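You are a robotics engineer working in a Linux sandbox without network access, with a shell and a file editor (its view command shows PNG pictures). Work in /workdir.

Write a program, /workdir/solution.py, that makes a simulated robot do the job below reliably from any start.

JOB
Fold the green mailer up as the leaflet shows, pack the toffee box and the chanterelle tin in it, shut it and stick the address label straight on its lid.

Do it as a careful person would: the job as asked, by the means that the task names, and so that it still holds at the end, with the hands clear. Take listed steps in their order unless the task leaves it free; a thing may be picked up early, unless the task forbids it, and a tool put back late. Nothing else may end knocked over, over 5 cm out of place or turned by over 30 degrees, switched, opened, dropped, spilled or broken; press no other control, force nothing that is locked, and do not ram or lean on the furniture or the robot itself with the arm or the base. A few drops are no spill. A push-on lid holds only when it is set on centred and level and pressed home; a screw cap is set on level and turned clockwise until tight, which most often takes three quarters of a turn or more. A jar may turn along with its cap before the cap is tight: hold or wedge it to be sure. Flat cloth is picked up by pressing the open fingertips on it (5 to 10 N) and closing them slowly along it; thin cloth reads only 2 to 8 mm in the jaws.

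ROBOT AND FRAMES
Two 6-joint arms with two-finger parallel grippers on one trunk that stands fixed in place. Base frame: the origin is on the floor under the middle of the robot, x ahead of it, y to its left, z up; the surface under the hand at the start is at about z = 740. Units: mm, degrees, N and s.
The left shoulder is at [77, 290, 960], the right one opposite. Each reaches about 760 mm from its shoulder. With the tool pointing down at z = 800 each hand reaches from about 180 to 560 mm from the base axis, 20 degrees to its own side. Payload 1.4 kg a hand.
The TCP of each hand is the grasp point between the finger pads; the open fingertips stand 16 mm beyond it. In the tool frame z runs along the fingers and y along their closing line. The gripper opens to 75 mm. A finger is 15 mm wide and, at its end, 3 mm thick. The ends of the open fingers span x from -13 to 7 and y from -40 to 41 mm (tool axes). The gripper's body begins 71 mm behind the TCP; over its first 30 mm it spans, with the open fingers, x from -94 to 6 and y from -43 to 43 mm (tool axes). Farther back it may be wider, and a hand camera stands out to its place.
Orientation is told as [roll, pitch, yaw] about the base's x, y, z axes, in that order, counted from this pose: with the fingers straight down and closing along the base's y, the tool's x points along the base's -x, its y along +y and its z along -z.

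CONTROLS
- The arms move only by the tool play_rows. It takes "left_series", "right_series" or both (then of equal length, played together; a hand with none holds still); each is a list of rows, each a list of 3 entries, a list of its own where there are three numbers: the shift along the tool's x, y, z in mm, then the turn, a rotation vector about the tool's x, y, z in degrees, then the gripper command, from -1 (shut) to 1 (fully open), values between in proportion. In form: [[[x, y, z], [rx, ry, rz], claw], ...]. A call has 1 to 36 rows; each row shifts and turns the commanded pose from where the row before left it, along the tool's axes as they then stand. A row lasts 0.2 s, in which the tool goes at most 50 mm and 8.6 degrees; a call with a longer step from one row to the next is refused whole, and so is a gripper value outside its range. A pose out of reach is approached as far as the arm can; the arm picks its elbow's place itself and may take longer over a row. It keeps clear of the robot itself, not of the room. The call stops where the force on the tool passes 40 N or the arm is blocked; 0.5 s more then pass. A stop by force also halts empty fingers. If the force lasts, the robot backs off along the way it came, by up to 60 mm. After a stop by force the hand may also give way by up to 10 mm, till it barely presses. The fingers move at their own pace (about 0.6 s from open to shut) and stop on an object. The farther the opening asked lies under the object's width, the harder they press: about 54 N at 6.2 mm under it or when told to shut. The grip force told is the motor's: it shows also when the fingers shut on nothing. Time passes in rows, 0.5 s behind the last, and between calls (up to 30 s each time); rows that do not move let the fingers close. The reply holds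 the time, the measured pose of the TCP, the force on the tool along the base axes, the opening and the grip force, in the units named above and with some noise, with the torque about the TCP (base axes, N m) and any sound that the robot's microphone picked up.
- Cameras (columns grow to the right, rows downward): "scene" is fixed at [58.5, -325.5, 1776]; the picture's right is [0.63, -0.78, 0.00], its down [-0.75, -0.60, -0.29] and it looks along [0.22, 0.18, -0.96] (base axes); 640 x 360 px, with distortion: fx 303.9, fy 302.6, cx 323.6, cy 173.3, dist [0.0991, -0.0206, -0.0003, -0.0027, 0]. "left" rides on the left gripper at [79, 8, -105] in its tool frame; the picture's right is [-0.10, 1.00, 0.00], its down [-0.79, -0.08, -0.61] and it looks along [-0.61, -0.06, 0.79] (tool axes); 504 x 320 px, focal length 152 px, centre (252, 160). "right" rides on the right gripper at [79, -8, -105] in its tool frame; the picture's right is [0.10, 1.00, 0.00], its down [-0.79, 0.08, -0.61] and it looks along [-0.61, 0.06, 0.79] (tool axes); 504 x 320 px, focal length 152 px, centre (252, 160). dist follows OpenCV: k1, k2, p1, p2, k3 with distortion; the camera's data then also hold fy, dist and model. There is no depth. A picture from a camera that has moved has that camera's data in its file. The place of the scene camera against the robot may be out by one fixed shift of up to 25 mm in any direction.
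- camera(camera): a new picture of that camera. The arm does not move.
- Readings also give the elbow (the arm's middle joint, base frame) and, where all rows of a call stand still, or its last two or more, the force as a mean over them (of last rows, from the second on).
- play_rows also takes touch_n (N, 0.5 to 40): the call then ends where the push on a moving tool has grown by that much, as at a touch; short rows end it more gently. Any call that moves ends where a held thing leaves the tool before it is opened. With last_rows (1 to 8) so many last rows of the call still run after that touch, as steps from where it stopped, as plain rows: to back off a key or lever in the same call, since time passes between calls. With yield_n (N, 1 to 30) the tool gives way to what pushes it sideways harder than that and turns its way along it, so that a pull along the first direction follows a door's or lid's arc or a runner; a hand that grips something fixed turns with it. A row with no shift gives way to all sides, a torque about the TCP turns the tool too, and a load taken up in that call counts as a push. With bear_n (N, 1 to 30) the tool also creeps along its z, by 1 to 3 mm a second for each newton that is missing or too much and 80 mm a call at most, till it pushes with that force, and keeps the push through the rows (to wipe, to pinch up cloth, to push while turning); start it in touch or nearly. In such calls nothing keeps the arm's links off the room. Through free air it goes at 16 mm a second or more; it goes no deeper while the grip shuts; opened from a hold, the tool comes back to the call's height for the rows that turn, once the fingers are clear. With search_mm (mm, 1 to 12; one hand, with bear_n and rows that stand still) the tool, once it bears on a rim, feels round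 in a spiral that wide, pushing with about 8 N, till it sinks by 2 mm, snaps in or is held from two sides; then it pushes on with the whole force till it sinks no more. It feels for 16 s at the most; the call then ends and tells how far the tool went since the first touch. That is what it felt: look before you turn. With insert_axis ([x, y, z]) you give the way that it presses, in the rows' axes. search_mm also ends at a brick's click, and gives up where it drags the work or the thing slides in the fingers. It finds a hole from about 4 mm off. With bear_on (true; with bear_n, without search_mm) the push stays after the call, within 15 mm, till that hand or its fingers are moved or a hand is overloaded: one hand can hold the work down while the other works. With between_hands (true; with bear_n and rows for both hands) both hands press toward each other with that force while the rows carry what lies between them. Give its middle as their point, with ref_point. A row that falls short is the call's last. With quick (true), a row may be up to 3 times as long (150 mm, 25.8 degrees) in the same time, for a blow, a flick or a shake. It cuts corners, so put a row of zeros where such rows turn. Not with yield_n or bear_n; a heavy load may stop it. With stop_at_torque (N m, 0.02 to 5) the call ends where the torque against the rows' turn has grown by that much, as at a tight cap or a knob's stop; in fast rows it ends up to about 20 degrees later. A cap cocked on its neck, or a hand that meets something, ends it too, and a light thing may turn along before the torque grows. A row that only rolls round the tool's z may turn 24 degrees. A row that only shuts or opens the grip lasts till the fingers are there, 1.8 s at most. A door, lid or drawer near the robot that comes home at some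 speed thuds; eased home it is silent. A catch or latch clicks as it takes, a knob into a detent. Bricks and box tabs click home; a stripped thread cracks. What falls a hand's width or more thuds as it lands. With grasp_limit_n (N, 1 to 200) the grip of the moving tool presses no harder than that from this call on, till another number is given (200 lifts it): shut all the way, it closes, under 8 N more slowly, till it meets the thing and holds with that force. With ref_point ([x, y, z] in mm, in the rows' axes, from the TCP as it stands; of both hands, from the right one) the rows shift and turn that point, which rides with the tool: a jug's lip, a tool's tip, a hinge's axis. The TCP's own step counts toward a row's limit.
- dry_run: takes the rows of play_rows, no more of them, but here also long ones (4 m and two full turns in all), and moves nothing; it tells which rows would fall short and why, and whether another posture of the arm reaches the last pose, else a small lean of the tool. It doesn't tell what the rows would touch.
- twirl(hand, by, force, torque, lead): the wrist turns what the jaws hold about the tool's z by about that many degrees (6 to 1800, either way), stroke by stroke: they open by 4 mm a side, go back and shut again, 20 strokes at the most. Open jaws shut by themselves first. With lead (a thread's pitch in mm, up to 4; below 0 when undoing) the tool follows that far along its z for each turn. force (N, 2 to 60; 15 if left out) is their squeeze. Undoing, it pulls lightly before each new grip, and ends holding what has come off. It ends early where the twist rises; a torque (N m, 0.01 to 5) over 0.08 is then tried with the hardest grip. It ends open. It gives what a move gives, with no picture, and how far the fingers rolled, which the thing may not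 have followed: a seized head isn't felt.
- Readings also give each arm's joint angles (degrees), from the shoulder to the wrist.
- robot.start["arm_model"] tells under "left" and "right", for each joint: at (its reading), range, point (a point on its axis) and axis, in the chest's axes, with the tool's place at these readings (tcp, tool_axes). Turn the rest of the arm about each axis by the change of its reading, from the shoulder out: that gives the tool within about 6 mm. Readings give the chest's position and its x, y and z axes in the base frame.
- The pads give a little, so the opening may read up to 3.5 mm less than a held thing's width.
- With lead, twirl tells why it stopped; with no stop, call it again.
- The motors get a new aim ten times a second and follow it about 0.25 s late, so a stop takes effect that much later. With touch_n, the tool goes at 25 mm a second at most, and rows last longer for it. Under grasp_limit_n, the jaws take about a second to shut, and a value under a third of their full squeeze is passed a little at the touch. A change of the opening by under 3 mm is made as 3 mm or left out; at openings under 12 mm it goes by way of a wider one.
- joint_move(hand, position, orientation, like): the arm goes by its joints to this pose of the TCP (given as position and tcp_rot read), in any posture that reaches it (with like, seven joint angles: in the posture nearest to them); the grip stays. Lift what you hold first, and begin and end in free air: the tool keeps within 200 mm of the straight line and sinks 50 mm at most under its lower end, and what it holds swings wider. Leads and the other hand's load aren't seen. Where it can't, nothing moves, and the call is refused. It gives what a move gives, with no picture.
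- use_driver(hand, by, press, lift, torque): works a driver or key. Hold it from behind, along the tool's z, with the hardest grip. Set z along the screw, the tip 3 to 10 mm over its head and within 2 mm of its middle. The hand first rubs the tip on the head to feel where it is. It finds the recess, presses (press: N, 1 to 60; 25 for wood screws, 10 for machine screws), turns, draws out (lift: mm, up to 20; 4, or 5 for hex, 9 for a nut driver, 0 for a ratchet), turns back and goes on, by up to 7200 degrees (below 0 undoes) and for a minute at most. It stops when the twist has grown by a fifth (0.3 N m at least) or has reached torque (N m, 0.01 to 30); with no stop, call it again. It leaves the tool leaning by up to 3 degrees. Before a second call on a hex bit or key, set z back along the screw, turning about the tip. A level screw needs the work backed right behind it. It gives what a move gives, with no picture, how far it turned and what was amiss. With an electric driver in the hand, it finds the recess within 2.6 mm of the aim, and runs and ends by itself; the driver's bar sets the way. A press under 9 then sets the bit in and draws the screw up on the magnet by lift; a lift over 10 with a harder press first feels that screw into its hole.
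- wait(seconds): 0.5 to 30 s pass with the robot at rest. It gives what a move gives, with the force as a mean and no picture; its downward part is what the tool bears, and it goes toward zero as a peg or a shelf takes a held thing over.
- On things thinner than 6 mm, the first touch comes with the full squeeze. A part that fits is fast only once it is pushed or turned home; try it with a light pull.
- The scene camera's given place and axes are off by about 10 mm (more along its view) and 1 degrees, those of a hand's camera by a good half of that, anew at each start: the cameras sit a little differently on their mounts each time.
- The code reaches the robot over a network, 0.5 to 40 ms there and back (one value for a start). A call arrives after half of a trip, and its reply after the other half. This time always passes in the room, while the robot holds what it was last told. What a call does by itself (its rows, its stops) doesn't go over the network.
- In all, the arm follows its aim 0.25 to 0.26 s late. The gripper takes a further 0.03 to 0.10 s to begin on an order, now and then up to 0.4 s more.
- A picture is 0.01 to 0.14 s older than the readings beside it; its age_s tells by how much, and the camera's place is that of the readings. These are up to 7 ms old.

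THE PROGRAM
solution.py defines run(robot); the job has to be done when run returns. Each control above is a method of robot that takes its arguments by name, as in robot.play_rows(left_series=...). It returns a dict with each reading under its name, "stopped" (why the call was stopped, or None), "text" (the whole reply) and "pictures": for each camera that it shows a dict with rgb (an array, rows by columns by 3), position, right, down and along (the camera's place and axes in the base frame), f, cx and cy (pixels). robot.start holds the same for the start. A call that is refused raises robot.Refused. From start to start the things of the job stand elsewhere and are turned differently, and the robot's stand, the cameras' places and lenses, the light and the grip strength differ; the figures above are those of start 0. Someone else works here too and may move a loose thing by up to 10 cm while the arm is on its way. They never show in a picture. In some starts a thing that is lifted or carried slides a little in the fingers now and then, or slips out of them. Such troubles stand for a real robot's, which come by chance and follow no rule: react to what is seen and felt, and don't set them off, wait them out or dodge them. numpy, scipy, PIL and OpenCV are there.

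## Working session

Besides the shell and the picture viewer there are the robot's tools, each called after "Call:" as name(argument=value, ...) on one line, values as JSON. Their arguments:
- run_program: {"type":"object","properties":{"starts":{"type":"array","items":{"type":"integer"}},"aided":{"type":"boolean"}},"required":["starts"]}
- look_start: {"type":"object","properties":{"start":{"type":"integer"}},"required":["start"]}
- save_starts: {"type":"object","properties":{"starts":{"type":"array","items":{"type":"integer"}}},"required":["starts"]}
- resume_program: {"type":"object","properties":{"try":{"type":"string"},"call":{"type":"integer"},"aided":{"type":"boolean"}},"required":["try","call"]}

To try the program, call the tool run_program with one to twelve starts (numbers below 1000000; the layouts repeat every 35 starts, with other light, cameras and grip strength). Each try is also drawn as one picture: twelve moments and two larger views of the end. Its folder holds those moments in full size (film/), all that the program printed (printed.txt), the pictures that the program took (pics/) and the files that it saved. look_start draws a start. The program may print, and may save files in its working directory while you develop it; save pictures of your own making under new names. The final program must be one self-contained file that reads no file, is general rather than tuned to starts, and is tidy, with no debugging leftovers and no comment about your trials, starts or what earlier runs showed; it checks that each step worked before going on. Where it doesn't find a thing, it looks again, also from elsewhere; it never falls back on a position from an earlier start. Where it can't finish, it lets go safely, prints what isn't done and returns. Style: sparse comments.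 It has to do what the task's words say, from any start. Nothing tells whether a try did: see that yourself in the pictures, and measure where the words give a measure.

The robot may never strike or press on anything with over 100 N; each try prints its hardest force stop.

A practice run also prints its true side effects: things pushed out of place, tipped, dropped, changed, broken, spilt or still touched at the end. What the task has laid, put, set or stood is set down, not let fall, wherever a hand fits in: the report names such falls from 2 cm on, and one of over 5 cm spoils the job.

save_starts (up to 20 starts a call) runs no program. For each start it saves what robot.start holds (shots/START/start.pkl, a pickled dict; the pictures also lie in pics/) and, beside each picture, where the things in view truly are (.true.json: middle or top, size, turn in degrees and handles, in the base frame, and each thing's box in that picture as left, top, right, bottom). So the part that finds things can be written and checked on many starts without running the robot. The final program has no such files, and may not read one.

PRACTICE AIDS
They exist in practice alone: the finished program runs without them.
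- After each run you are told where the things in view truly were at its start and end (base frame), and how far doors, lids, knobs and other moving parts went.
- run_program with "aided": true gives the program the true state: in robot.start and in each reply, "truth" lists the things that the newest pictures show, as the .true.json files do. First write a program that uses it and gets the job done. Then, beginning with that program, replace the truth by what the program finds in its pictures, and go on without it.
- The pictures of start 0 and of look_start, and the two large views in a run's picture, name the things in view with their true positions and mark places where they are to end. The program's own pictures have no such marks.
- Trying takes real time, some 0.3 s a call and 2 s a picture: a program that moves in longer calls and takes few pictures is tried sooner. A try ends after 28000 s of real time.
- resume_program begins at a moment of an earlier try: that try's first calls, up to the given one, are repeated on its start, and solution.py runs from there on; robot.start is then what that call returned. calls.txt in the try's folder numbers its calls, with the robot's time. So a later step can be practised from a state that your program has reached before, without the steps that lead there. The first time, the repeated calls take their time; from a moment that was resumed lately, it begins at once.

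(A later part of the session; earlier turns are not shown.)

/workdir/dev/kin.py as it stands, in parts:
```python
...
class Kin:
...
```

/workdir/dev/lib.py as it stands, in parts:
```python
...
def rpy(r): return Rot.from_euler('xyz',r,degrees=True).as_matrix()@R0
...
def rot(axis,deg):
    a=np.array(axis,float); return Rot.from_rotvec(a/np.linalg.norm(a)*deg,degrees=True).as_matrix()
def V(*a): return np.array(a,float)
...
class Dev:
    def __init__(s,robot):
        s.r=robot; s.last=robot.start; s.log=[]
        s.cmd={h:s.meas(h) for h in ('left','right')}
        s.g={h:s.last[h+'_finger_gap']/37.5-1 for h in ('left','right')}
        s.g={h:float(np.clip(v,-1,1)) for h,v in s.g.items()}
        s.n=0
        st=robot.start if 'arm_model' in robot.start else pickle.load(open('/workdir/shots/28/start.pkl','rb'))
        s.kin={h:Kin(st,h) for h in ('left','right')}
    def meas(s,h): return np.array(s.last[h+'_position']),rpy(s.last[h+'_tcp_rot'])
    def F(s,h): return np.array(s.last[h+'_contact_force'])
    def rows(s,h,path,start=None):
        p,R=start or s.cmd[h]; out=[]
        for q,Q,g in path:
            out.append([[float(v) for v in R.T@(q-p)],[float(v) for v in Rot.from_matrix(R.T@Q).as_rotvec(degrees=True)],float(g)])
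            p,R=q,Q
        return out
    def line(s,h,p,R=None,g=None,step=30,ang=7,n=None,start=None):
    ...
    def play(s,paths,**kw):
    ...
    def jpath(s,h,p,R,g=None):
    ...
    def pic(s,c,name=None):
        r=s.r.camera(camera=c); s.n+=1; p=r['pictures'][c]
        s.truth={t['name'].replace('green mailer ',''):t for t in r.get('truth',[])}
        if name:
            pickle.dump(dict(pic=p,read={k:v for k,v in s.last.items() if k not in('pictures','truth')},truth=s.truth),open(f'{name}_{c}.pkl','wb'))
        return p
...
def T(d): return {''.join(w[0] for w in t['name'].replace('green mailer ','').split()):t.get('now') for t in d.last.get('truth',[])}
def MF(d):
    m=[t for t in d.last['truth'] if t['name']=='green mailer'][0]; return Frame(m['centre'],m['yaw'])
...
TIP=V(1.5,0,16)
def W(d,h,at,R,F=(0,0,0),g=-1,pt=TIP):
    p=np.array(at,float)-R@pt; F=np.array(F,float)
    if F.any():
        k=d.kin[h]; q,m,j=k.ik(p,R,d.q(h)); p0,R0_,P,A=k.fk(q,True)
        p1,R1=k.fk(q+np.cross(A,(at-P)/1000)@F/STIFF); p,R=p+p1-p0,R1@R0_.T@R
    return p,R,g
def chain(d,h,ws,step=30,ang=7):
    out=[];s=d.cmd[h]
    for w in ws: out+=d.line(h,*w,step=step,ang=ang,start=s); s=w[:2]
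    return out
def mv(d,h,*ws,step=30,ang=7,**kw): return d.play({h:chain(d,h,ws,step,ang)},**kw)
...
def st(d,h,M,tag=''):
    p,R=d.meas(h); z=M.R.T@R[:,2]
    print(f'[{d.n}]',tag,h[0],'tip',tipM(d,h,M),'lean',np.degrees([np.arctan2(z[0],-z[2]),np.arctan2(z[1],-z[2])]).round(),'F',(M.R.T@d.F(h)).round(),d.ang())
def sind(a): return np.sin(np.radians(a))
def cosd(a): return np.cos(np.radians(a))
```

```bash
cd /workdir; python3 - <<'E'
s=open('dev/lib.py').read()
s=s.replace("""    def __init__(s,robot):
        s.r=robot; s.last=robot.start; s.log=[]""","""    def __init__(s,robot,res=None):
        s.r=robot; s.last=robot.start; s.log=[]; s.marks={}""")
s=s.replace("""        s.kin={h:Kin(st,h) for h in ('left','right')}
""","""        s.kin={h:Kin(st,h) for h in ('left','right')}
        if res:
            import glob
            s.marks=pickle.load(open(glob.glob(f'/workdir/runs/{res[0]:03d}_*/marks.pk')[0],'rb'))
            s.n,s.cmd,s.g=s.marks[res[1]]; s.cmd=dict(s.cmd); s.g=dict(s.g)
    def mark(s,name):
        s.marks[name]=(s.n,dict(s.cmd),dict(s.g)); pickle.dump(s.marks,open('marks.pk','wb')); print('MARK',name,s.n)
    def wait(s,t): s.last=s.r.wait(seconds=t); s.n+=1
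""")
s=s.replace("r=s.r.camera(camera=c); s.n+=1; p=r['pictures'][c]","r=s.r.camera(camera=c); s.n+=1; p=r['pictures'][c]; s.last={**s.last,'truth':r.get('truth',[])}")
open('dev/lib.py','w').write(s)
E
cat > dev/st.py <<'E'
exec(open('/workdir/dev/lib.py').read())
Z=V(0,0,1)
OTHER={'left':'right','right':'left'}
def tool(h,e,lean,pitch=0):
    """closing line along e (horizontal), tip leading along e by lean; pitch: tip leading away from the camera side"""
    yaw=np.degrees(np.arctan2(e[1],e[0]))-90; nat=-25 if h=='left' else 25
    yaw=(yaw-nat+90)%180-90+nat
    return rot(np.cross(e,Z),lean)@rpy([0,-pitch,yaw])
class Flap:
    """o: point on the hinge at table level, e: from the free edge toward the hinge"""
    def __init__(s,d,h,o,e,pitch=0): s.d,s.h,s.o,s.e,s.pitch=d,h,o,e,pitch
    def P(s,x,z,lean,N=0,U=0,g=-1): return W(s.d,s.h,s.o+s.e*x+Z*z,tool(s.h,s.e,lean,s.pitch),s.e*N+Z*U,g)
    def A(s,th,r,lean,N=0,off=4): return s.P(-r*cosd(th)-off*sind(th),r*sind(th)-off*cosd(th),lean,N*sind(th),N*cosd(th))
def up(d,h,dz=60):
    p,R=d.meas(h); return (p+Z*dz,R,d.g[h])
def hold(d,h,at,e,lean,F=22,enter=None):
    f=Flap(d,h,at,e); a=lean if enter is None else enter
    mv(d,h,f.P(0,25,a)); mv(d,h,f.P(0,8,a),f.P(0,3,a,0,-5),f.P(0,3,a,0,-12),f.P(0,3,lean,2,-F),step=8)
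    return f
def nudge(d,h,o,e,L,key,N=11,top=27):
    f=Flap(d,h,o,e); a=-12
    for rep in range(5):
        mv(d,h,f.P(-L-18,25,a),f.P(-L-7,4,a),f.P(-L-7,0,a,0,-5),f.P(-L-2,0,a,3,-5),f.P(-L-2,0,a,N,-5),step=12)
        A=lambda th,N=N:f.P(-2-L*cosd(th),L*sind(th)+2,min(a,-2-th),N)
        mv(d,h,*[A(t) for t in range(3,top+1,3)]); print('nudge',key,T(d).get(key),f.e@(d.meas(h)[0]+d.meas(h)[1]@TIP-o))
        if T(d)[key]>15: d.wait(3); mv(d,h,A(18,8),A(9,4),A(4,0),f.P(-L-18,15,a)); return
        mv(d,h,f.P(-L-5,25,a))
def step2(d):
    d.pic('scene'); M=MF(d); v=M.R[:,0]; hf='left' if v[1]<0 else 'right'; hb=OTHER[hf]
    U=-30*np.sign(M.R[0,1])
    d.play({hf:d.jpath(hf,*Flap(d,hf,M.P(-56.5,U,0),v).P(-80,60,-5)),hb:d.jpath(hb,*Flap(d,hb,M.P(5,U,0),-v).P(0,60,45))})
    f=hold(d,hb,M.P(5,U,0),-v,45); M=MF(d)
    nudge(d,hf,M.P(-56.5,U,0),v,61,'fw')
    mv(d,hb,f.P(0,3,45),f.P(0,50,45))
    d.play({hb:chain(d,hb,[Flap(d,hb,M.P(228,U,0),-v).P(-75,60,-5)]),hf:chain(d,hf,[up(d,hf,30),Flap(d,hf,M.P(165,U,0),v).P(0,50,45)])})
    M=MF(d); f=hold(d,hf,M.P(170,U,0),v,45); M=MF(d); d.pic('scene')
    nudge(d,hb,M.P(228,U,0),-v,52,'tf'); d.pic(hb,'tf')
    mv(d,hf,f.P(0,3,45),f.P(0,40,45)); M=MF(d)
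    f=hold(d,hf,M.P(-40,U,0),v,48); M=MF(d); d.mark('back')
    back(d)
def back(d):
    M=MF(d); v=M.R[:,0]; hf='left' if v[1]<0 else 'right'; hb=OTHER[hf];U=-30*np.sign(M.R[0,1])
    b=Flap(d,hb,M.P(56.5,U,0),-v)
    mv(d,hb,b.P(-240,15,35),b.P(-230,2,35),b.P(-214,2,35),step=15); st(d,hb,M,'under')
    for th,r,lean,N in ((15,210,35,1),(30,205,45,1),(45,200,60,1),(60,185,63,1),(75,130,63,2),(85,80,55,3),(95,52,50,5),(120,50,42,5),(135,50,38,5),(148,50,35,5)):
        mv(d,hb,b.A(th,r,lean,N),step=20); st(d,hb,M,th)
    d.pic('scene','roof'); d.wait(8)
    mv(d,hb,b.A(120,50,42,2),b.A(95,50,50),b.A(75,55,55),b.P(-90,50,55),step=20); st(d,hb,M,'off')
    f=Flap(d,hf,M.P(-40,U,0),v); mv(d,hf,f.P(0,3,48),f.P(-10,40,48),f.P(-100,30,35)); d.pic('scene','back'); st(d,hf,M); d.mark('front')
E
cat > solution.py <<'E'
exec(open('/workdir/dev/st.py').read())
def run(robot):
    d=Dev(robot); step2(d)
E
```

```text
(no output)
```

Call:
run_program(starts=[10], aided=true)

```text
start 10: the program ran to its end; ended at 66 s after 37 calls; force stops 0; side effects: none; picture: runs/031_start10/film.png
truly, at the start (base frame, mm): green mailer middle [448.0, 16.0, 741.0], turned -179.0 degrees; toffee box middle [595.0, 214.0, 749.0], turned -37.0 degrees; green mailer inside top [448.0, 12.0, 743.0], turned -179.0 degrees; chanterelle tin middle [458.0, 313.0, 749.0], turned -46.0 degrees; address label middle [569.0, -438.0, 815.0], turned -77.0 degrees; green mailer right back ear middle [334.0, -70.0, 741.0], turned to 0.0 degrees (shut 90.0, open 0.0); green mailer right lid wing middle [345.0, -158.0, 741.0], turned to 0.0 degrees (shut 90.0, open 0.0); green mailer right outer wall middle [324.0, 15.0, 741.0], turned to -0.0 degrees (shut 90.0, open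 0.0); green mailer right wall top middle [290.0, 15.0, 741.0], turned to -0.0 degrees (shut 90.0, open 0.0); green mailer right inner wall middle [256.0, 14.0, 741.0], turned to -0.0 degrees (shut 90.0, open 0.0); green mailer back wall middle [448.0, -71.0, 741.0], turned to -0.0 degrees (shut 90.0, open 0.0); green mailer lid middle [449.0, -156.0, 741.0], turned to -0.0 degrees (shut 90.0, open 0.0); green mailer right front ear middle [332.0, 101.0, 741.0], turned to -0.0 degrees (shut 90.0, open 0.0); green mailer tuck flap middle [450.0, -238.0, 741.0], turned to -0.0 degrees (shut 90.0, open 0.0); green mailer front wall middle [447.0, 103.0, 741.0], turned to 0.0 degrees (shut 90.0, open 0.0); green mailer left lid wing middle [554.0, -156.0, 741.0], turned to 0.0 degrees (shut 90.0, open 0.0)
truly, at the end (base frame, mm): green mailer middle [448.0, 17.0, 741.0], turned -179.0 degrees; toffee box middle [595.0, 214.0, 749.0], turned -37.0 degrees; green mailer inside top [448.0, 13.0, 743.0], turned -179.0 degrees; chanterelle tin middle [458.0, 313.0, 749.0], turned -46.0 degrees; address label middle [569.0, -438.0, 815.0], turned -77.0 degrees; green mailer front wall middle [447.0, 103.0, 745.0], turned to 7.5 degrees (shut 90.0, open 0.0); green mailer back wall middle [448.0, -43.0, 772.0], turned to 83.3 degrees (shut 90.0, open 0.0); green mailer right front ear middle [332.0, 101.0, 745.0], turned to 0.0 degrees (shut 90.0, open 0.0); green mailer lid middle [448.0, -45.0, 857.0], turned to 8.0 degrees (shut 90.0, open 0.0); green mailer right back ear middle [333.0, -44.0, 770.0], turned to -0.6 degrees (shut 90.0, open 0.0); green mailer right lid wing middle [344.0, -46.0, 858.0], turned to 0.2 degrees (shut 90.0, open 0.0); green mailer left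 front ear middle [562.0, 104.0, 745.0], turned to -0.0 degrees (shut 90.0, open 0.0); green mailer left lid wing middle [553.0, -44.0, 858.0], turned to 0.1 degrees (shut 90.0, open 0.0); green mailer left back ear middle [563.0, -42.0, 770.0], turned to -0.6 degrees (shut 90.0, open 0.0); green mailer tuck flap middle [448.0, -38.0, 938.0], turned to 11.8 degrees (shut 90.0, open 0.0); green mailer right outer wall middle [324.0, 16.0, 742.0], turned to 0.1 degrees (shut 90.0, open 0.0)
truly, parts that move: green mailer right back ear turns from 90 (shut) to 0 (open) degrees: 0 at the start, -14.4 to 0.1 on the way, -0.6 at the end; green mailer right lid wing turns from 90 (shut) to 0 (open) degrees: 0 at the start, 0 to 0.2 on the way, 0.2 at the end; green mailer right outer wall turns from 90 (shut) to 0 (open) degrees: -0 at the start, -0 to 0.9 on the way, 0.1 at the end; green mailer right wall top turns from 90 (shut) to 0 (open) degrees: -0 at the start, -0 to -0 on the way, -0 at the end; green mailer right inner wall turns from 90 (shut) to 0 (open) degrees: -0 at the start, -0 to -0 on the way, -0 at the end; green mailer back wall turns from 90 (shut) to 0 (open) degrees: -0 at the start, -0 to 141.8 on the way, 83.3 at the end; green mailer lid turns from 90 (shut) to 0 (open) degrees: -0 at the start, -0 to 21.8 on the way, 8 at the end; green mailer right front ear turns from 90 (shut) to 0 (open) degrees: -0 at the start, -0 to -0 on the way, 0 at the end
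nudge fw 24.5 -54.21886116035007
nudge tf 29.9 -43.80724233998868
MARK back 21
[22] under r tip [277.3 -30.1   2.2] lean [-34.   0.] F [9. 3. 5.] M[448, 17, 741] -179 t0 fw=8 tf=11
[23] 15 r tip [268.2 -30.7  46.5] lean [-33.  -0.] F [ 6. -0. -1.] M[448, 17, 741] -179 t0 bw=4 fw=8 l=7 tf=22
[24] 30 r tip [240.4 -29.7  95.7] lean [-43.  -0.] F [ 4. -0. -0.] M[448, 17, 741] -179 t0 bw=12 fw=8 l=15 tf=26
[25] 45 r tip [199.9 -28.8 138.1] lean [-59.   0.] F [-0. -6.  1.] M[448, 17, 745] -179 t4 bw=24 fw=8 l=17 row=1 tf=18
[26] 60 r tip [153.  -29.9 155.6] lean [-62.   0.] F [ 3.  4. -2.] M[448, 17, 744] -179 t3 bw=43 fw=8 l=16 row=1 tf=15
[27] 75 r tip [ 94.9 -29.9 127.8] lean [-63.   0.] F [2. 2. 0.] M[448, 17, 742] -179 t0 bw=62 fw=8 l=22 row=1 tf=14
[28] 85 r tip [ 67.  -30.2  82.8] lean [-56.   0.] F [ 3. -3.  2.] M[448, 17, 742] -179 t0 bw=80 fw=8 l=15 row=1 tf=14
[29] 95 r tip [ 50.  -29.7  64.4] lean [-53.  -1.] F [ 3. -5.  6.] M[448, 17, 741] -179 t0 bw=96 fw=8 l=10 row=1 tf=14
[30] 120 r tip [ 32.7 -28.5  50.1] lean [-43.  -0.] F [ 3. -3.  4.] M[448, 17, 741] -179 t0 bw=117 fw=8 l=10 row=1
[31] 135 r tip [ 21.1 -28.4  41.7] lean [-39.   0.] F [ 4. -5.  4.] M[448, 17, 741] -179 t0 bw=133 fw=8 l=10 tf=14
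[32] 148 r tip [ 16.  -29.2  35.9] lean [-36.   0.] F [ 7. -3. 11.] M[448, 17, 741] -179 t0 bw=140 fw=8 lbe=-9 l=6 rbe=-9 tf=12
[35] off r tip [145.2 -31.6  49.1] lean [-54.   0.] F [-1. -0. -0.] M[448, 17, 741] -179 t0 bw=83 fw=8 l=8 rbe=-1
[37]  l tip [-138.7  -32.1   28.8] lean [35. -0.] F [-0.  2. -2.] M[448, 17, 741] -179 t0 bw=83 fw=8 lbe=-1 l=8 rbe=-1 tf=12
MARK front 37
```

```bash
cd /workdir; python3 dev/view.py last 1.4 2 'roof_scene' 'back_scene' 'tf_right'
```

```text
/workdir/runs/031_start10 3 (1008, 1792, 3)
```

View /tmp/a.png

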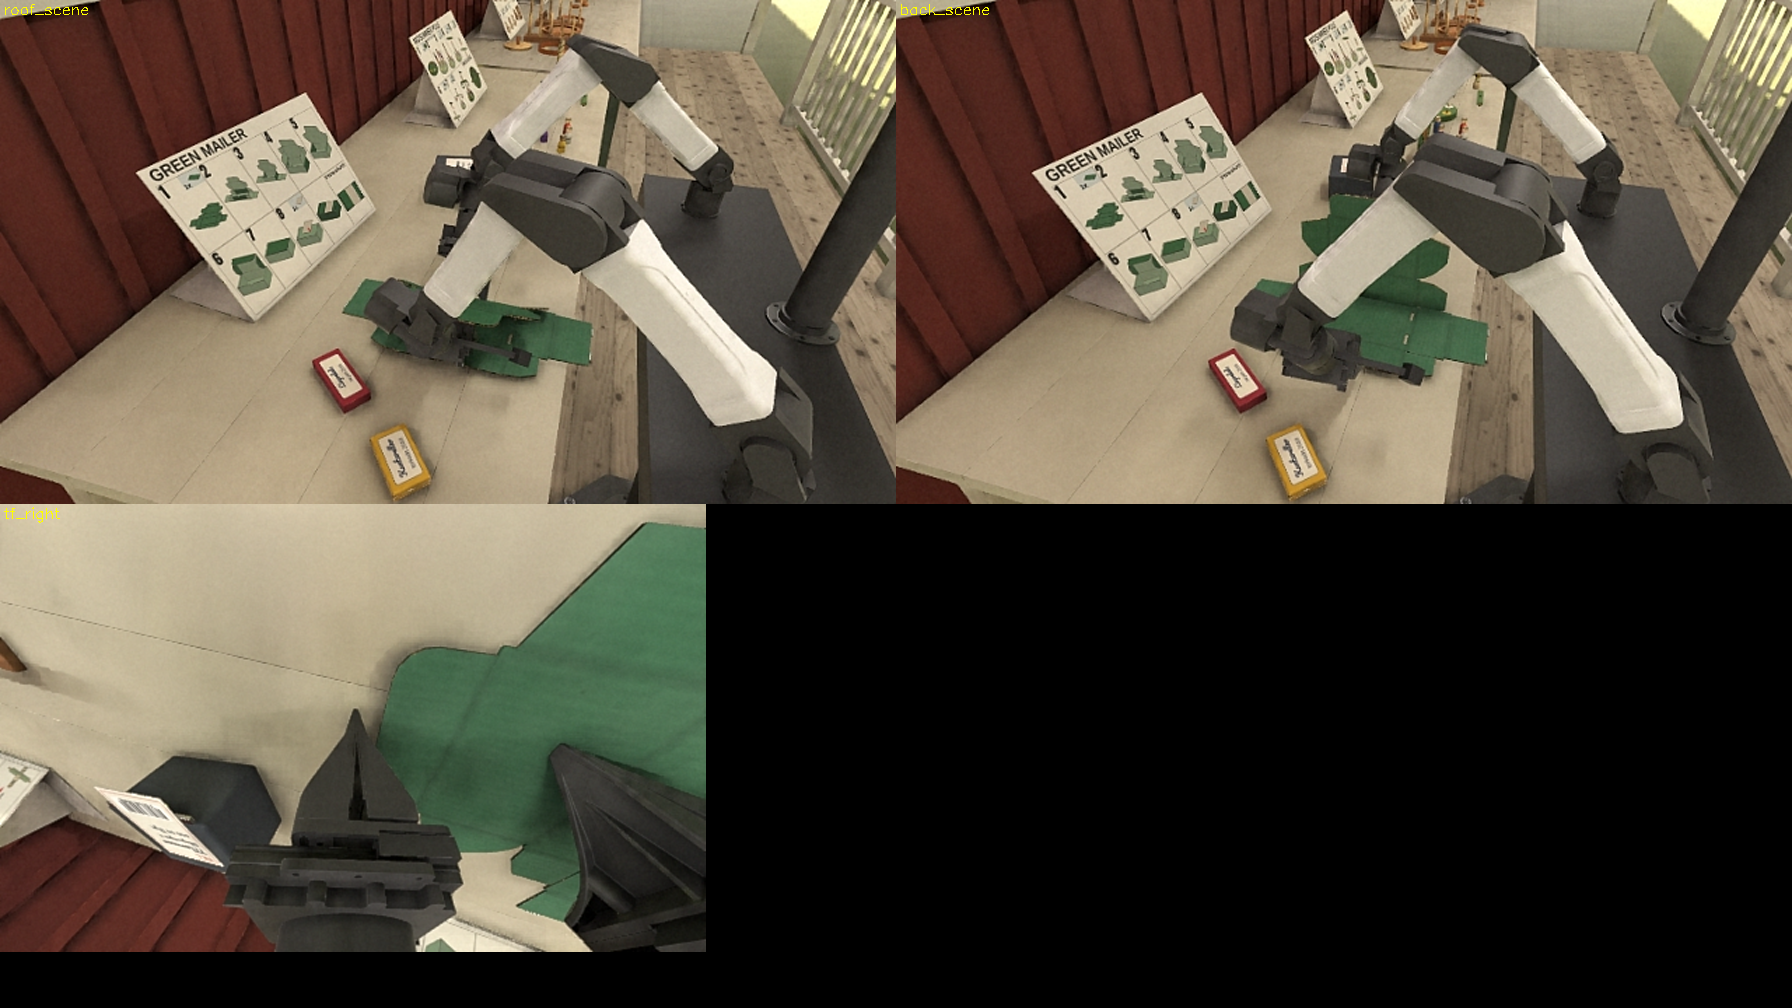

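```bash
cd /workdir; cat >> dev/st.py <<'E'
def front(d):
    M=MF(d); v=M.R[:,0]; hf='left' if v[1]<0 else 'right'; hb=OTHER[hf];U=-30*np.sign(M.R[0,1])
    f=Flap(d,hb,M.P(0,U,0),-v)
    mv(d,hb,f.P(-110,120,40),f.P(-110,250,20),f.P(15,250,15),f.P(15,180,0),f.P(15,60,0)); st(d,hb,M)
    mv(d,hb,f.P(0,8,0),f.P(0,3,0,0,-5),f.P(0,3,0,0,-15),f.P(0,3,36,2,-20),step=8); st(d,hb,M)
    M=MF(d); b=Flap(d,hf,M.P(-56.5,U-25,0),v)
    mv(d,hf,b.P(-78,15,35),b.P(-68,2,35),b.P(-56,2,35),step=15); st(d,hf,M,'under')
    mv(d,hf,*[b.A(t,52,35,4) for t in (20,40,60,80,100,120,135,148)],step=15); st(d,hf,M,'over'); d.pic('scene','over'); d.wait(8)
    mv(d,hf,b.A(120,52,35,2),b.A(95,52,35),b.A(70,55,35),b.P(-70,60,30),step=20); st(d,hf,M,'off')
    mv(d,hb,f.P(0,3,0,0,-10),f.P(0,3,0),f.P(10,100,0),step=10); st(d,hb,M); d.pic('scene','up'); d.pic(hb,'up');d.pic(hf,'up'); d.mark('turn')
E
cat > solution.py <<'E'
exec(open('/workdir/dev/st.py').read())
def run(robot):
    d=Dev(robot,(31,'front')); front(d)
E
```

```text
(no output)
```

Call:
resume_program(try="031_start10", call=37, aided=true)

```text
start 10: the program crashed; ended at 69 s after 1 calls; force stops 0; side effects: none; picture: runs/032_start10/film.png
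truly, at the start (base frame, mm): green mailer middle [448.0, 16.0, 741.0], turned -179.0 degrees; toffee box middle [595.0, 214.0, 749.0], turned -37.0 degrees; green mailer inside top [448.0, 12.0, 743.0], turned -179.0 degrees; chanterelle tin middle [458.0, 313.0, 749.0], turned -46.0 degrees; address label middle [569.0, -438.0, 815.0], turned -77.0 degrees; green mailer right back ear middle [334.0, -70.0, 741.0], turned to 0.0 degrees (shut 90.0, open 0.0); green mailer right lid wing middle [345.0, -158.0, 741.0], turned to 0.0 degrees (shut 90.0, open 0.0); green mailer right outer wall middle [324.0, 15.0, 741.0], turned to -0.0 degrees (shut 90.0, open 0.0); green mailer right wall top middle [290.0, 15.0, 741.0], turned to -0.0 degrees (shut 90.0, open 0.0); green mailer right inner wall middle [256.0, 14.0, 741.0], turned to -0.0 degrees (shut 90.0, open 0.0); green mailer back wall middle [448.0, -71.0, 741.0], turned to -0.0 degrees (shut 90.0, open 0.0); green mailer lid middle [449.0, -156.0, 741.0], turned to -0.0 degrees (shut 90.0, open 0.0); green mailer right front ear middle [332.0, 101.0, 741.0], turned to -0.0 degrees (shut 90.0, open 0.0); green mailer tuck flap middle [450.0, -238.0, 741.0], turned to -0.0 degrees (shut 90.0, open 0.0); green mailer front wall middle [447.0, 103.0, 741.0], turned to 0.0 degrees (shut 90.0, open 0.0); green mailer left lid wing middle [554.0, -156.0, 741.0], turned to 0.0 degrees (shut 90.0, open 0.0)
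truly, at the end (base frame, mm): green mailer middle [448.0, 17.0, 741.0], turned -179.0 degrees; toffee box middle [595.0, 214.0, 749.0], turned -37.0 degrees; green mailer inside top [448.0, 13.0, 743.0], turned -179.0 degrees; chanterelle tin middle [458.0, 313.0, 749.0], turned -46.0 degrees; address label middle [569.0, -438.0, 815.0], turned -77.0 degrees; green mailer tuck flap middle [448.0, -38.0, 938.0], turned to 11.8 degrees (shut 90.0, open 0.0); green mailer front wall middle [447.0, 103.0, 745.0], turned to 7.5 degrees (shut 90.0, open 0.0); green mailer right front ear middle [332.0, 101.0, 745.0], turned to 0.0 degrees (shut 90.0, open 0.0); green mailer lid middle [448.0, -45.0, 857.0], turned to 8.0 degrees (shut 90.0, open 0.0); green mailer right lid wing middle [344.0, -46.0, 858.0], turned to 0.2 degrees (shut 90.0, open 0.0); green mailer left front ear middle [562.0, 104.0, 745.0], turned to -0.0 degrees (shut 90.0, open 0.0); green mailer right outer wall middle [324.0, 16.0, 742.0], turned to 0.1 degrees (shut 90.0, open 0.0); green mailer left lid wing middle [553.0, -44.0, 858.0], turned to 0.1 degrees (shut 90.0, open 0.0); green mailer right wall top middle [290.0, 16.0, 742.0], turned to -0.0 degrees (shut 90.0, open 0.0); green mailer back wall middle [448.0, -43.0, 772.0], turned to 83.3 degrees (shut 90.0, open 0.0); green mailer left outer wall middle [572.0, 18.0, 742.0], turned to 0.1 degrees (shut 90.0, open 0.0)
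truly, parts that move: green mailer right back ear turns from 90 (shut) to 0 (open) degrees: 0 at the start, -14.4 to 0.1 on the way, -0.6 at the end; green mailer right lid wing turns from 90 (shut) to 0 (open) degrees: 0 at the start, 0 to 0.2 on the way, 0.2 at the end; green mailer right outer wall turns from 90 (shut) to 0 (open) degrees: -0 at the start, -0 to 0.9 on the way, 0.1 at the end; green mailer right wall top turns from 90 (shut) to 0 (open) degrees: -0 at the start, -0 to -0 on the way, -0 at the end; green mailer right inner wall turns from 90 (shut) to 0 (open) degrees: -0 at the start, -0 to -0 on the way, -0 at the end; green mailer back wall turns from 90 (shut) to 0 (open) degrees: -0 at the start, -0 to 141.8 on the way, 83.3 at the end; green mailer lid turns from 90 (shut) to 0 (open) degrees: -0 at the start, -0 to 21.8 on the way, 8 at the end; green mailer right front ear turns from 90 (shut) to 0 (open) degrees: -0 at the start, -0 to -0 on the way, 0 at the end
  > 38 ['right hand out of reach, approached as far as the arm can: row 11 (row 11: joint 4 at its end (1 is at the shoulder); short by 26.0 mm and 1.0 degrees)']
Traceback (most recent call last):
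  File "solution.py", line 3, in run
    d=Dev(robot,(31,'front')); front(d)
                               ~~~~~^^^
  File "<string>", line 53, in front
  File "<string>", line 114, in mv
  File "<string>", line 53, in play
RuntimeError: short
```

```bash
cd /workdir; python3 - <<'E'
s=open('dev/st.py').read()
s=s.replace("""    mv(d,hb,f.P(-110,120,40),f.P(-110,250,20),f.P(15,250,15),f.P(15,180,0),f.P(15,60,0)); st(d,hb,M)""",
"""    g=Flap(d,hb,M.P(0,U,0),-v,35); g2=Flap(d,hb,M.P(0,U,0),-v,20)
    mv(d,hb,g.P(-130,120,30),g.P(-130,245,15),g.P(20,245,0),g.P(20,150,0),g2.P(20,60,0),f.P(15,30,0)); st(d,hb,M)""")
open('dev/st.py','w').write(s)
E
```

```text
(no output)
```

Call:
resume_program(try="031_start10", call=37, aided=true)

```text
start 10: the program ran to its end; ended at 95 s after 11 calls; force stops 0; side effects: none; picture: runs/033_start10/film.png
truly, at the start (base frame, mm): green mailer middle [448.0, 16.0, 741.0], turned -179.0 degrees; toffee box middle [595.0, 214.0, 749.0], turned -37.0 degrees; green mailer inside top [448.0, 12.0, 743.0], turned -179.0 degrees; chanterelle tin middle [458.0, 313.0, 749.0], turned -46.0 degrees; address label middle [569.0, -438.0, 815.0], turned -77.0 degrees; green mailer right back ear middle [334.0, -70.0, 741.0], turned to 0.0 degrees (shut 90.0, open 0.0); green mailer right lid wing middle [345.0, -158.0, 741.0], turned to 0.0 degrees (shut 90.0, open 0.0); green mailer right outer wall middle [324.0, 15.0, 741.0], turned to -0.0 degrees (shut 90.0, open 0.0); green mailer right wall top middle [290.0, 15.0, 741.0], turned to -0.0 degrees (shut 90.0, open 0.0); green mailer right inner wall middle [256.0, 14.0, 741.0], turned to -0.0 degrees (shut 90.0, open 0.0); green mailer back wall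 middle [448.0, -71.0, 741.0], turned to -0.0 degrees (shut 90.0, open 0.0); green mailer lid middle [449.0, -156.0, 741.0], turned to -0.0 degrees (shut 90.0, open 0.0); green mailer right front ear middle [332.0, 101.0, 741.0], turned to -0.0 degrees (shut 90.0, open 0.0); green mailer tuck flap middle [450.0, -238.0, 741.0], turned to -0.0 degrees (shut 90.0, open 0.0); green mailer front wall middle [447.0, 103.0, 741.0], turned to 0.0 degrees (shut 90.0, open 0.0); green mailer left lid wing middle [554.0, -156.0, 741.0], turned to 0.0 degrees (shut 90.0, open 0.0)
truly, at the end (base frame, mm): green mailer middle [448.0, 17.0, 741.0], turned -179.0 degrees; toffee box middle [595.0, 214.0, 749.0], turned -37.0 degrees; green mailer inside top [448.0, 13.0, 743.0], turned -179.0 degrees; chanterelle tin middle [458.0, 313.0, 749.0], turned -46.0 degrees; address label middle [569.0, -438.0, 815.0], turned -77.0 degrees; green mailer front wall middle [447.0, 77.0, 771.0], turned to 82.4 degrees (shut 90.0, open 0.0); green mailer right front ear middle [332.0, 76.0, 770.0], turned to -0.7 degrees (shut 90.0, open 0.0); green mailer back wall middle [448.0, -54.0, 769.0], turned to 61.8 degrees (shut 90.0, open 0.0); green mailer lid middle [449.0, -89.0, 846.0], turned to 6.4 degrees (shut 90.0, open 0.0); green mailer right lid wing middle [344.0, -90.0, 847.0], turned to 0.2 degrees (shut 90.0, open 0.0); green mailer right back ear middle [334.0, -55.0, 767.0], turned to -0.6 degrees (shut 90.0, open 0.0); green mailer right outer wall middle [324.0, 16.0, 742.0], turned to 0.1 degrees (shut 90.0, open 0.0); green mailer tuck flap middle [449.0, -114.0, 924.0], turned to 11.8 degrees (shut 90.0, open 0.0); green mailer left front ear middle [562.0, 79.0, 770.0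], turned to -0.7 degrees (shut 90.0, open 0.0); green mailer right wall top middle [290.0, 15.0, 742.0], turned to -0.0 degrees (shut 90.0, open 0.0); green mailer left lid wing middle [553.0, -88.0, 847.0], turned to 0.1 degrees (shut 90.0, open 0.0)
truly, parts that move: green mailer right back ear turns from 90 (shut) to 0 (open) degrees: 0 at the start, -0.6 to 0 on the way, -0.6 at the end; green mailer right lid wing turns from 90 (shut) to 0 (open) degrees: 0 at the start, 0 to 0.2 on the way, 0.2 at the end; green mailer right outer wall turns from 90 (shut) to 0 (open) degrees: -0 at the start, -0 to 0.1 on the way, 0.1 at the end; green mailer right wall top turns from 90 (shut) to 0 (open) degrees: -0 at the start, -0 to -0 on the way, -0 at the end; green mailer right inner wall turns from 90 (shut) to 0 (open) degrees: -0 at the start, -0 to -0 on the way, -0 at the end; green mailer back wall turns from 90 (shut) to 0 (open) degrees: -0 at the start, -0 to 83.3 on the way, 61.8 at the end; green mailer lid turns from 90 (shut) to 0 (open) degrees: -0 at the start, -0 to 8 on the way, 6.4 at the end; green mailer right front ear turns from 90 (shut) to 0 (open) degrees: -0 at the start, -10.5 to -0 on the way, -0.7 at the end
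[38]  r tip [-15.7 -29.4  31.6] lean [-0.  0.] F [ 6. -6.  1.] M[448, 17, 741] -179 t0 bw=83 fw=8 lbe=-1 l=8 rbe=-1
[39]  r tip [  0.8 -31.    3.4] lean [-36.  -0.] F [ 0. -1. 20.] M[448, 17, 741] -179 t0 bw=55 fw=8 lbe=-1 l=6 rbe=-1
[40] under l tip [-116.   -56.4    0.8] lean [34.  0.] F [-4. -2.  3.] M[448, 17, 741] -179 t0 bw=55 fw=6 lbe=-1 l=6 rbe=-1
[41] over l tip [-19.  -56.2  32. ] lean [34. -0.] F [-8. -2.  9.] M[448, 17, 741] -179 t0 bw=55 fw=139 lbe=-1 l=6 rbe=-1 rfe=-6
[44] off l tip [-126.1  -55.5   59.9] lean [30. -0.] F [ 1.  4. -2.] M[448, 17, 741] -179 t0 bw=55 fw=82 lbe=-1 lfe=-1 l=6 rbe=-1 rfe=-1
[45]  r tip [-10.5 -28.3  96.9] lean [-0.  0.] F [ 1. -1.  1.] M[448, 17, 741] -179 t0 bw=62 fw=82 lfe=-1 l=6 rbe=-1 rfe=-1 tf=12
MARK turn 48
```

```bash
cd /workdir; ls; cat dev/lib.py
```

```text
dev
pics
runs
shots
solution.py
start0
import numpy as np, pickle, os, time
from scipy.spatial.transform import Rotation as Rot, Slerp
np.set_printoptions(precision=1,suppress=True,linewidth=160)
R0=np.diag([-1.,1,-1])
def rpy(r): return Rot.from_euler('xyz',r,degrees=True).as_matrix()@R0
def to_rpy(R): return Rot.from_matrix(R@R0).as_euler('xyz',degrees=True)
def rot(axis,deg):
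    a=np.array(axis,float); return Rot.from_rotvec(a/np.linalg.norm(a)*deg,degrees=True).as_matrix()
def V(*a): return np.array(a,float)
exec(open('/workdir/dev/kin.py').read())
class Dev:
    def __init__(s,robot,res=None):
        s.r=robot; s.last=robot.start; s.log=[]; s.marks={}
        s.cmd={h:s.meas(h) for h in ('left','right')}
        s.g={h:s.last[h+'_finger_gap']/37.5-1 for h in ('left','right')}
        s.g={h:float(np.clip(v,-1,1)) for h,v in s.g.items()}
        s.n=0
        st=robot.start if 'arm_model' in robot.start else pickle.load(open('/workdir/shots/28/start.pkl','rb'))
        s.kin={h:Kin(st,h) for h in ('left','right')}
        if res:
            import glob
            s.marks=pickle.load(open(glob.glob(f'/workdir/runs/{res[0]:03d}_*/marks.pk')[0],'rb'))
            s.n,s.cmd,s.g=s.marks[res[1]]; s.cmd=dict(s.cmd); s.g=dict(s.g)
    def mark(s,name):
        s.marks[name]=(s.n,dict(s.cmd),dict(s.g)); pickle.dump(s.marks,open('marks.pk','wb')); print('MARK',name,s.n)
    def wait(s,t): s.last=s.r.wait(seconds=t); s.n+=1
    def meas(s,h): return np.array(s.last[h+'_position']),rpy(s.last[h+'_tcp_rot'])
    def F(s,h): return np.array(s.last[h+'_contact_force'])
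    def rows(s,h,path,start=None):
        p,R=start or s.cmd[h]; out=[]
        for q,Q,g in path:
            out.append([[float(v) for v in R.T@(q-p)],[float(v) for v in Rot.from_matrix(R.T@Q).as_rotvec(degrees=True)],float(g)])
            p,R=q,Q
        return out
    def line(s,h,p,R=None,g=None,step=30,ang=7,n=None,start=None):
        p0,Ra=start or s.cmd[h]; p=np.array(p,float); R=Ra if R is None else R; g=s.g[h] if g is None else g
        rv=Rot.from_matrix(Ra.T@R).as_rotvec(degrees=True)
        n=n or int(max(np.linalg.norm(p-p0)/step,np.linalg.norm(rv)/ang))+1
        return [(p0+(p-p0)*i/n,Ra@Rot.from_rotvec(rv*i/n,degrees=True).as_matrix(),g) for i in range(1,n+1)]
    def play(s,paths,**kw):
        n=max(len(p) for p in paths.values())
        paths={h:p+[p[-1]]*(n-len(p)) for h,p in paths.items()}
        for i in range(0,n,36):
            r=s.r.play_rows(**{h+'_series':s.rows(h,p[i:i+36]) for h,p in paths.items()},**kw); s.n+=1
            s.last=r; s.log.append({k:v for k,v in r.items() if k not in('pictures','truth','text')})
            for h,p in paths.items():
                e=p[i:i+36][-1]; s.cmd[h]=e[:2]; s.g[h]=e[2]
            s.log[-1]['cmd']=dict(s.cmd); pickle.dump(s.log,open('log.pk','wb'))
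            extra=[l for l in r['text'].split('\n') if not l.startswith(('clock','left_','right_','chest','left joints','right joints','stops so far'))]
            if extra: print('  >',s.n,[e[:200] for e in extra])
            if r['stopped'] or any('short' in e for e in extra):
                for h in paths: s.cmd[h]=s.meas(h)
                if not r['stopped'] and not getattr(s,'lax',0): raise RuntimeError('short')
                break
        return r
    def go(s,h,p,R=None,g=None,step=30,ang=7,n=None,**kw):
        return s.play({h:s.line(h,p,R,g,step,ang,n)},**kw)
    def q(s,h): return np.radians(np.array(s.last[h+'_joint angles'])[[0,1,3,4,5,6]])
    def jpath(s,h,p,R,g=None):
        k=s.kin[h];g=s.g[h] if g is None else g;p=np.array(p,float)
        q0,_,_=k.ik(*s.cmd[h],s.q(h));q1,m,j=k.ik(p,R)
        if m<1: print('  unreachable',h,p,to_rpy(R),m,j)
        n=2
        while True:
            P=[k.fk(q0+(q1-q0)*i/n) for i in range(n+1)]
            if all(np.linalg.norm(a[0]-b[0])<35 and Rot.from_matrix(a[1].T@b[1]).magnitude()<0.13 for a,b in zip(P,P[1:])): break
            n+=1+n//5
        return [(a,b,g) for a,b in P[1:-1]]+[(p,R,g)]
    def jgo(s,h,p,R,g=None): return s.play({h:s.jpath(h,p,R,g)})
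    def show(s,h,tag=''):
        p,R=s.meas(h)
        print(f'[{s.n}]',tag,h[0],'err',p-s.cmd[h][0],Rot.from_matrix(R@s.cmd[h][1].T).as_rotvec(degrees=True),'F',s.F(h),'gap',s.last[h+'_finger_gap'],s.ang())
    def pic(s,c,name=None):
        r=s.r.camera(camera=c); s.n+=1; p=r['pictures'][c]; s.last={**s.last,'truth':r.get('truth',[])}
        s.truth={t['name'].replace('green mailer ',''):t for t in r.get('truth',[])}
        if name:
            pickle.dump(dict(pic=p,read={k:v for k,v in s.last.items() if k not in('pictures','truth')},truth=s.truth),open(f'{name}_{c}.pkl','wb'))
        return p
    def angles(s,t=None): print('   ',s.ang(t))
    def ang(s,t=None):
        t=t or {t['name'].replace('green mailer ',''):t for t in s.last.get('truth',[])}
        m=t.get('green mailer',{})
        ab=lambda k:''.join(w[0] for w in k.split())
        return (f"M{[int(v) for v in m['centre']]} {m['yaw']:.0f} t{m['tilt']} " if m else '')+' '.join(f"{ab(k)}={v['now']:.0f}" for k,v in sorted(t.items()) if 'now' in v and abs(v['now'])>0.5)
def tcp(R,pt,at): return np.array(at,float)-R@np.array(pt,float)
class Frame:
    def __init__(s,c,yaw): s.c=V(c[0],c[1],740); s.R=rot([0,0,1],yaw+90)
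    def P(s,*a): return s.c+s.R@V(*a)
    def O(s,r): return s.R@rpy(r)
def land(d,h,press=4,depth=30,verbose=False):
    p=d.cmd[h][0].copy()
    for i in range(int(depth/3)):
        p=p-[0,0,3]; d.play({h:d.line(h,p,n=1)})
        lag=d.meas(h)[0][2]-p[2]
        if verbose: d.show(h,'land')
        if lag>press: break
    return d.meas(h)[0][2]
def T(d): return {''.join(w[0] for w in t['name'].replace('green mailer ','').split()):t.get('now') for t in d.last.get('truth',[])}
def MF(d):
    m=[t for t in d.last['truth'] if t['name']=='green mailer'][0]; return Frame(m['centre'],m['yaw'])
def still(d,h,n=2): return d.play({h:[(*d.cmd[h],d.g[h])]*n})
STIFF=np.array([400,360,300,14,14,11.])
TIP=V(1.5,0,16)
def W(d,h,at,R,F=(0,0,0),g=-1,pt=TIP):
    p=np.array(at,float)-R@pt; F=np.array(F,float)
    if F.any():
        k=d.kin[h]; q,m,j=k.ik(p,R,d.q(h)); p0,R0_,P,A=k.fk(q,True)
        p1,R1=k.fk(q+np.cross(A,(at-P)/1000)@F/STIFF); p,R=p+p1-p0,R1@R0_.T@R
    return p,R,g
def chain(d,h,ws,step=30,ang=7):
    out=[];s=d.cmd[h]
    for w in ws: out+=d.line(h,*w,step=step,ang=ang,start=s); s=w[:2]
    return out
def mv(d,h,*ws,step=30,ang=7,**kw): return d.play({h:chain(d,h,ws,step,ang)},**kw)
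def tipM(d,h,M,pt=TIP):
    p,R=d.meas(h); return M.R.T@(p+R@pt-M.c)
def st(d,h,M,tag=''):
    p,R=d.meas(h); z=M.R.T@R[:,2]
    print(f'[{d.n}]',tag,h[0],'tip',tipM(d,h,M),'lean',np.degrees([np.arctan2(z[0],-z[2]),np.arctan2(z[1],-z[2])]).round(),'F',(M.R.T@d.F(h)).round(),d.ang())
def sind(a): return np.sin(np.radians(a))
def cosd(a): return np.cos(np.radians(a))
```

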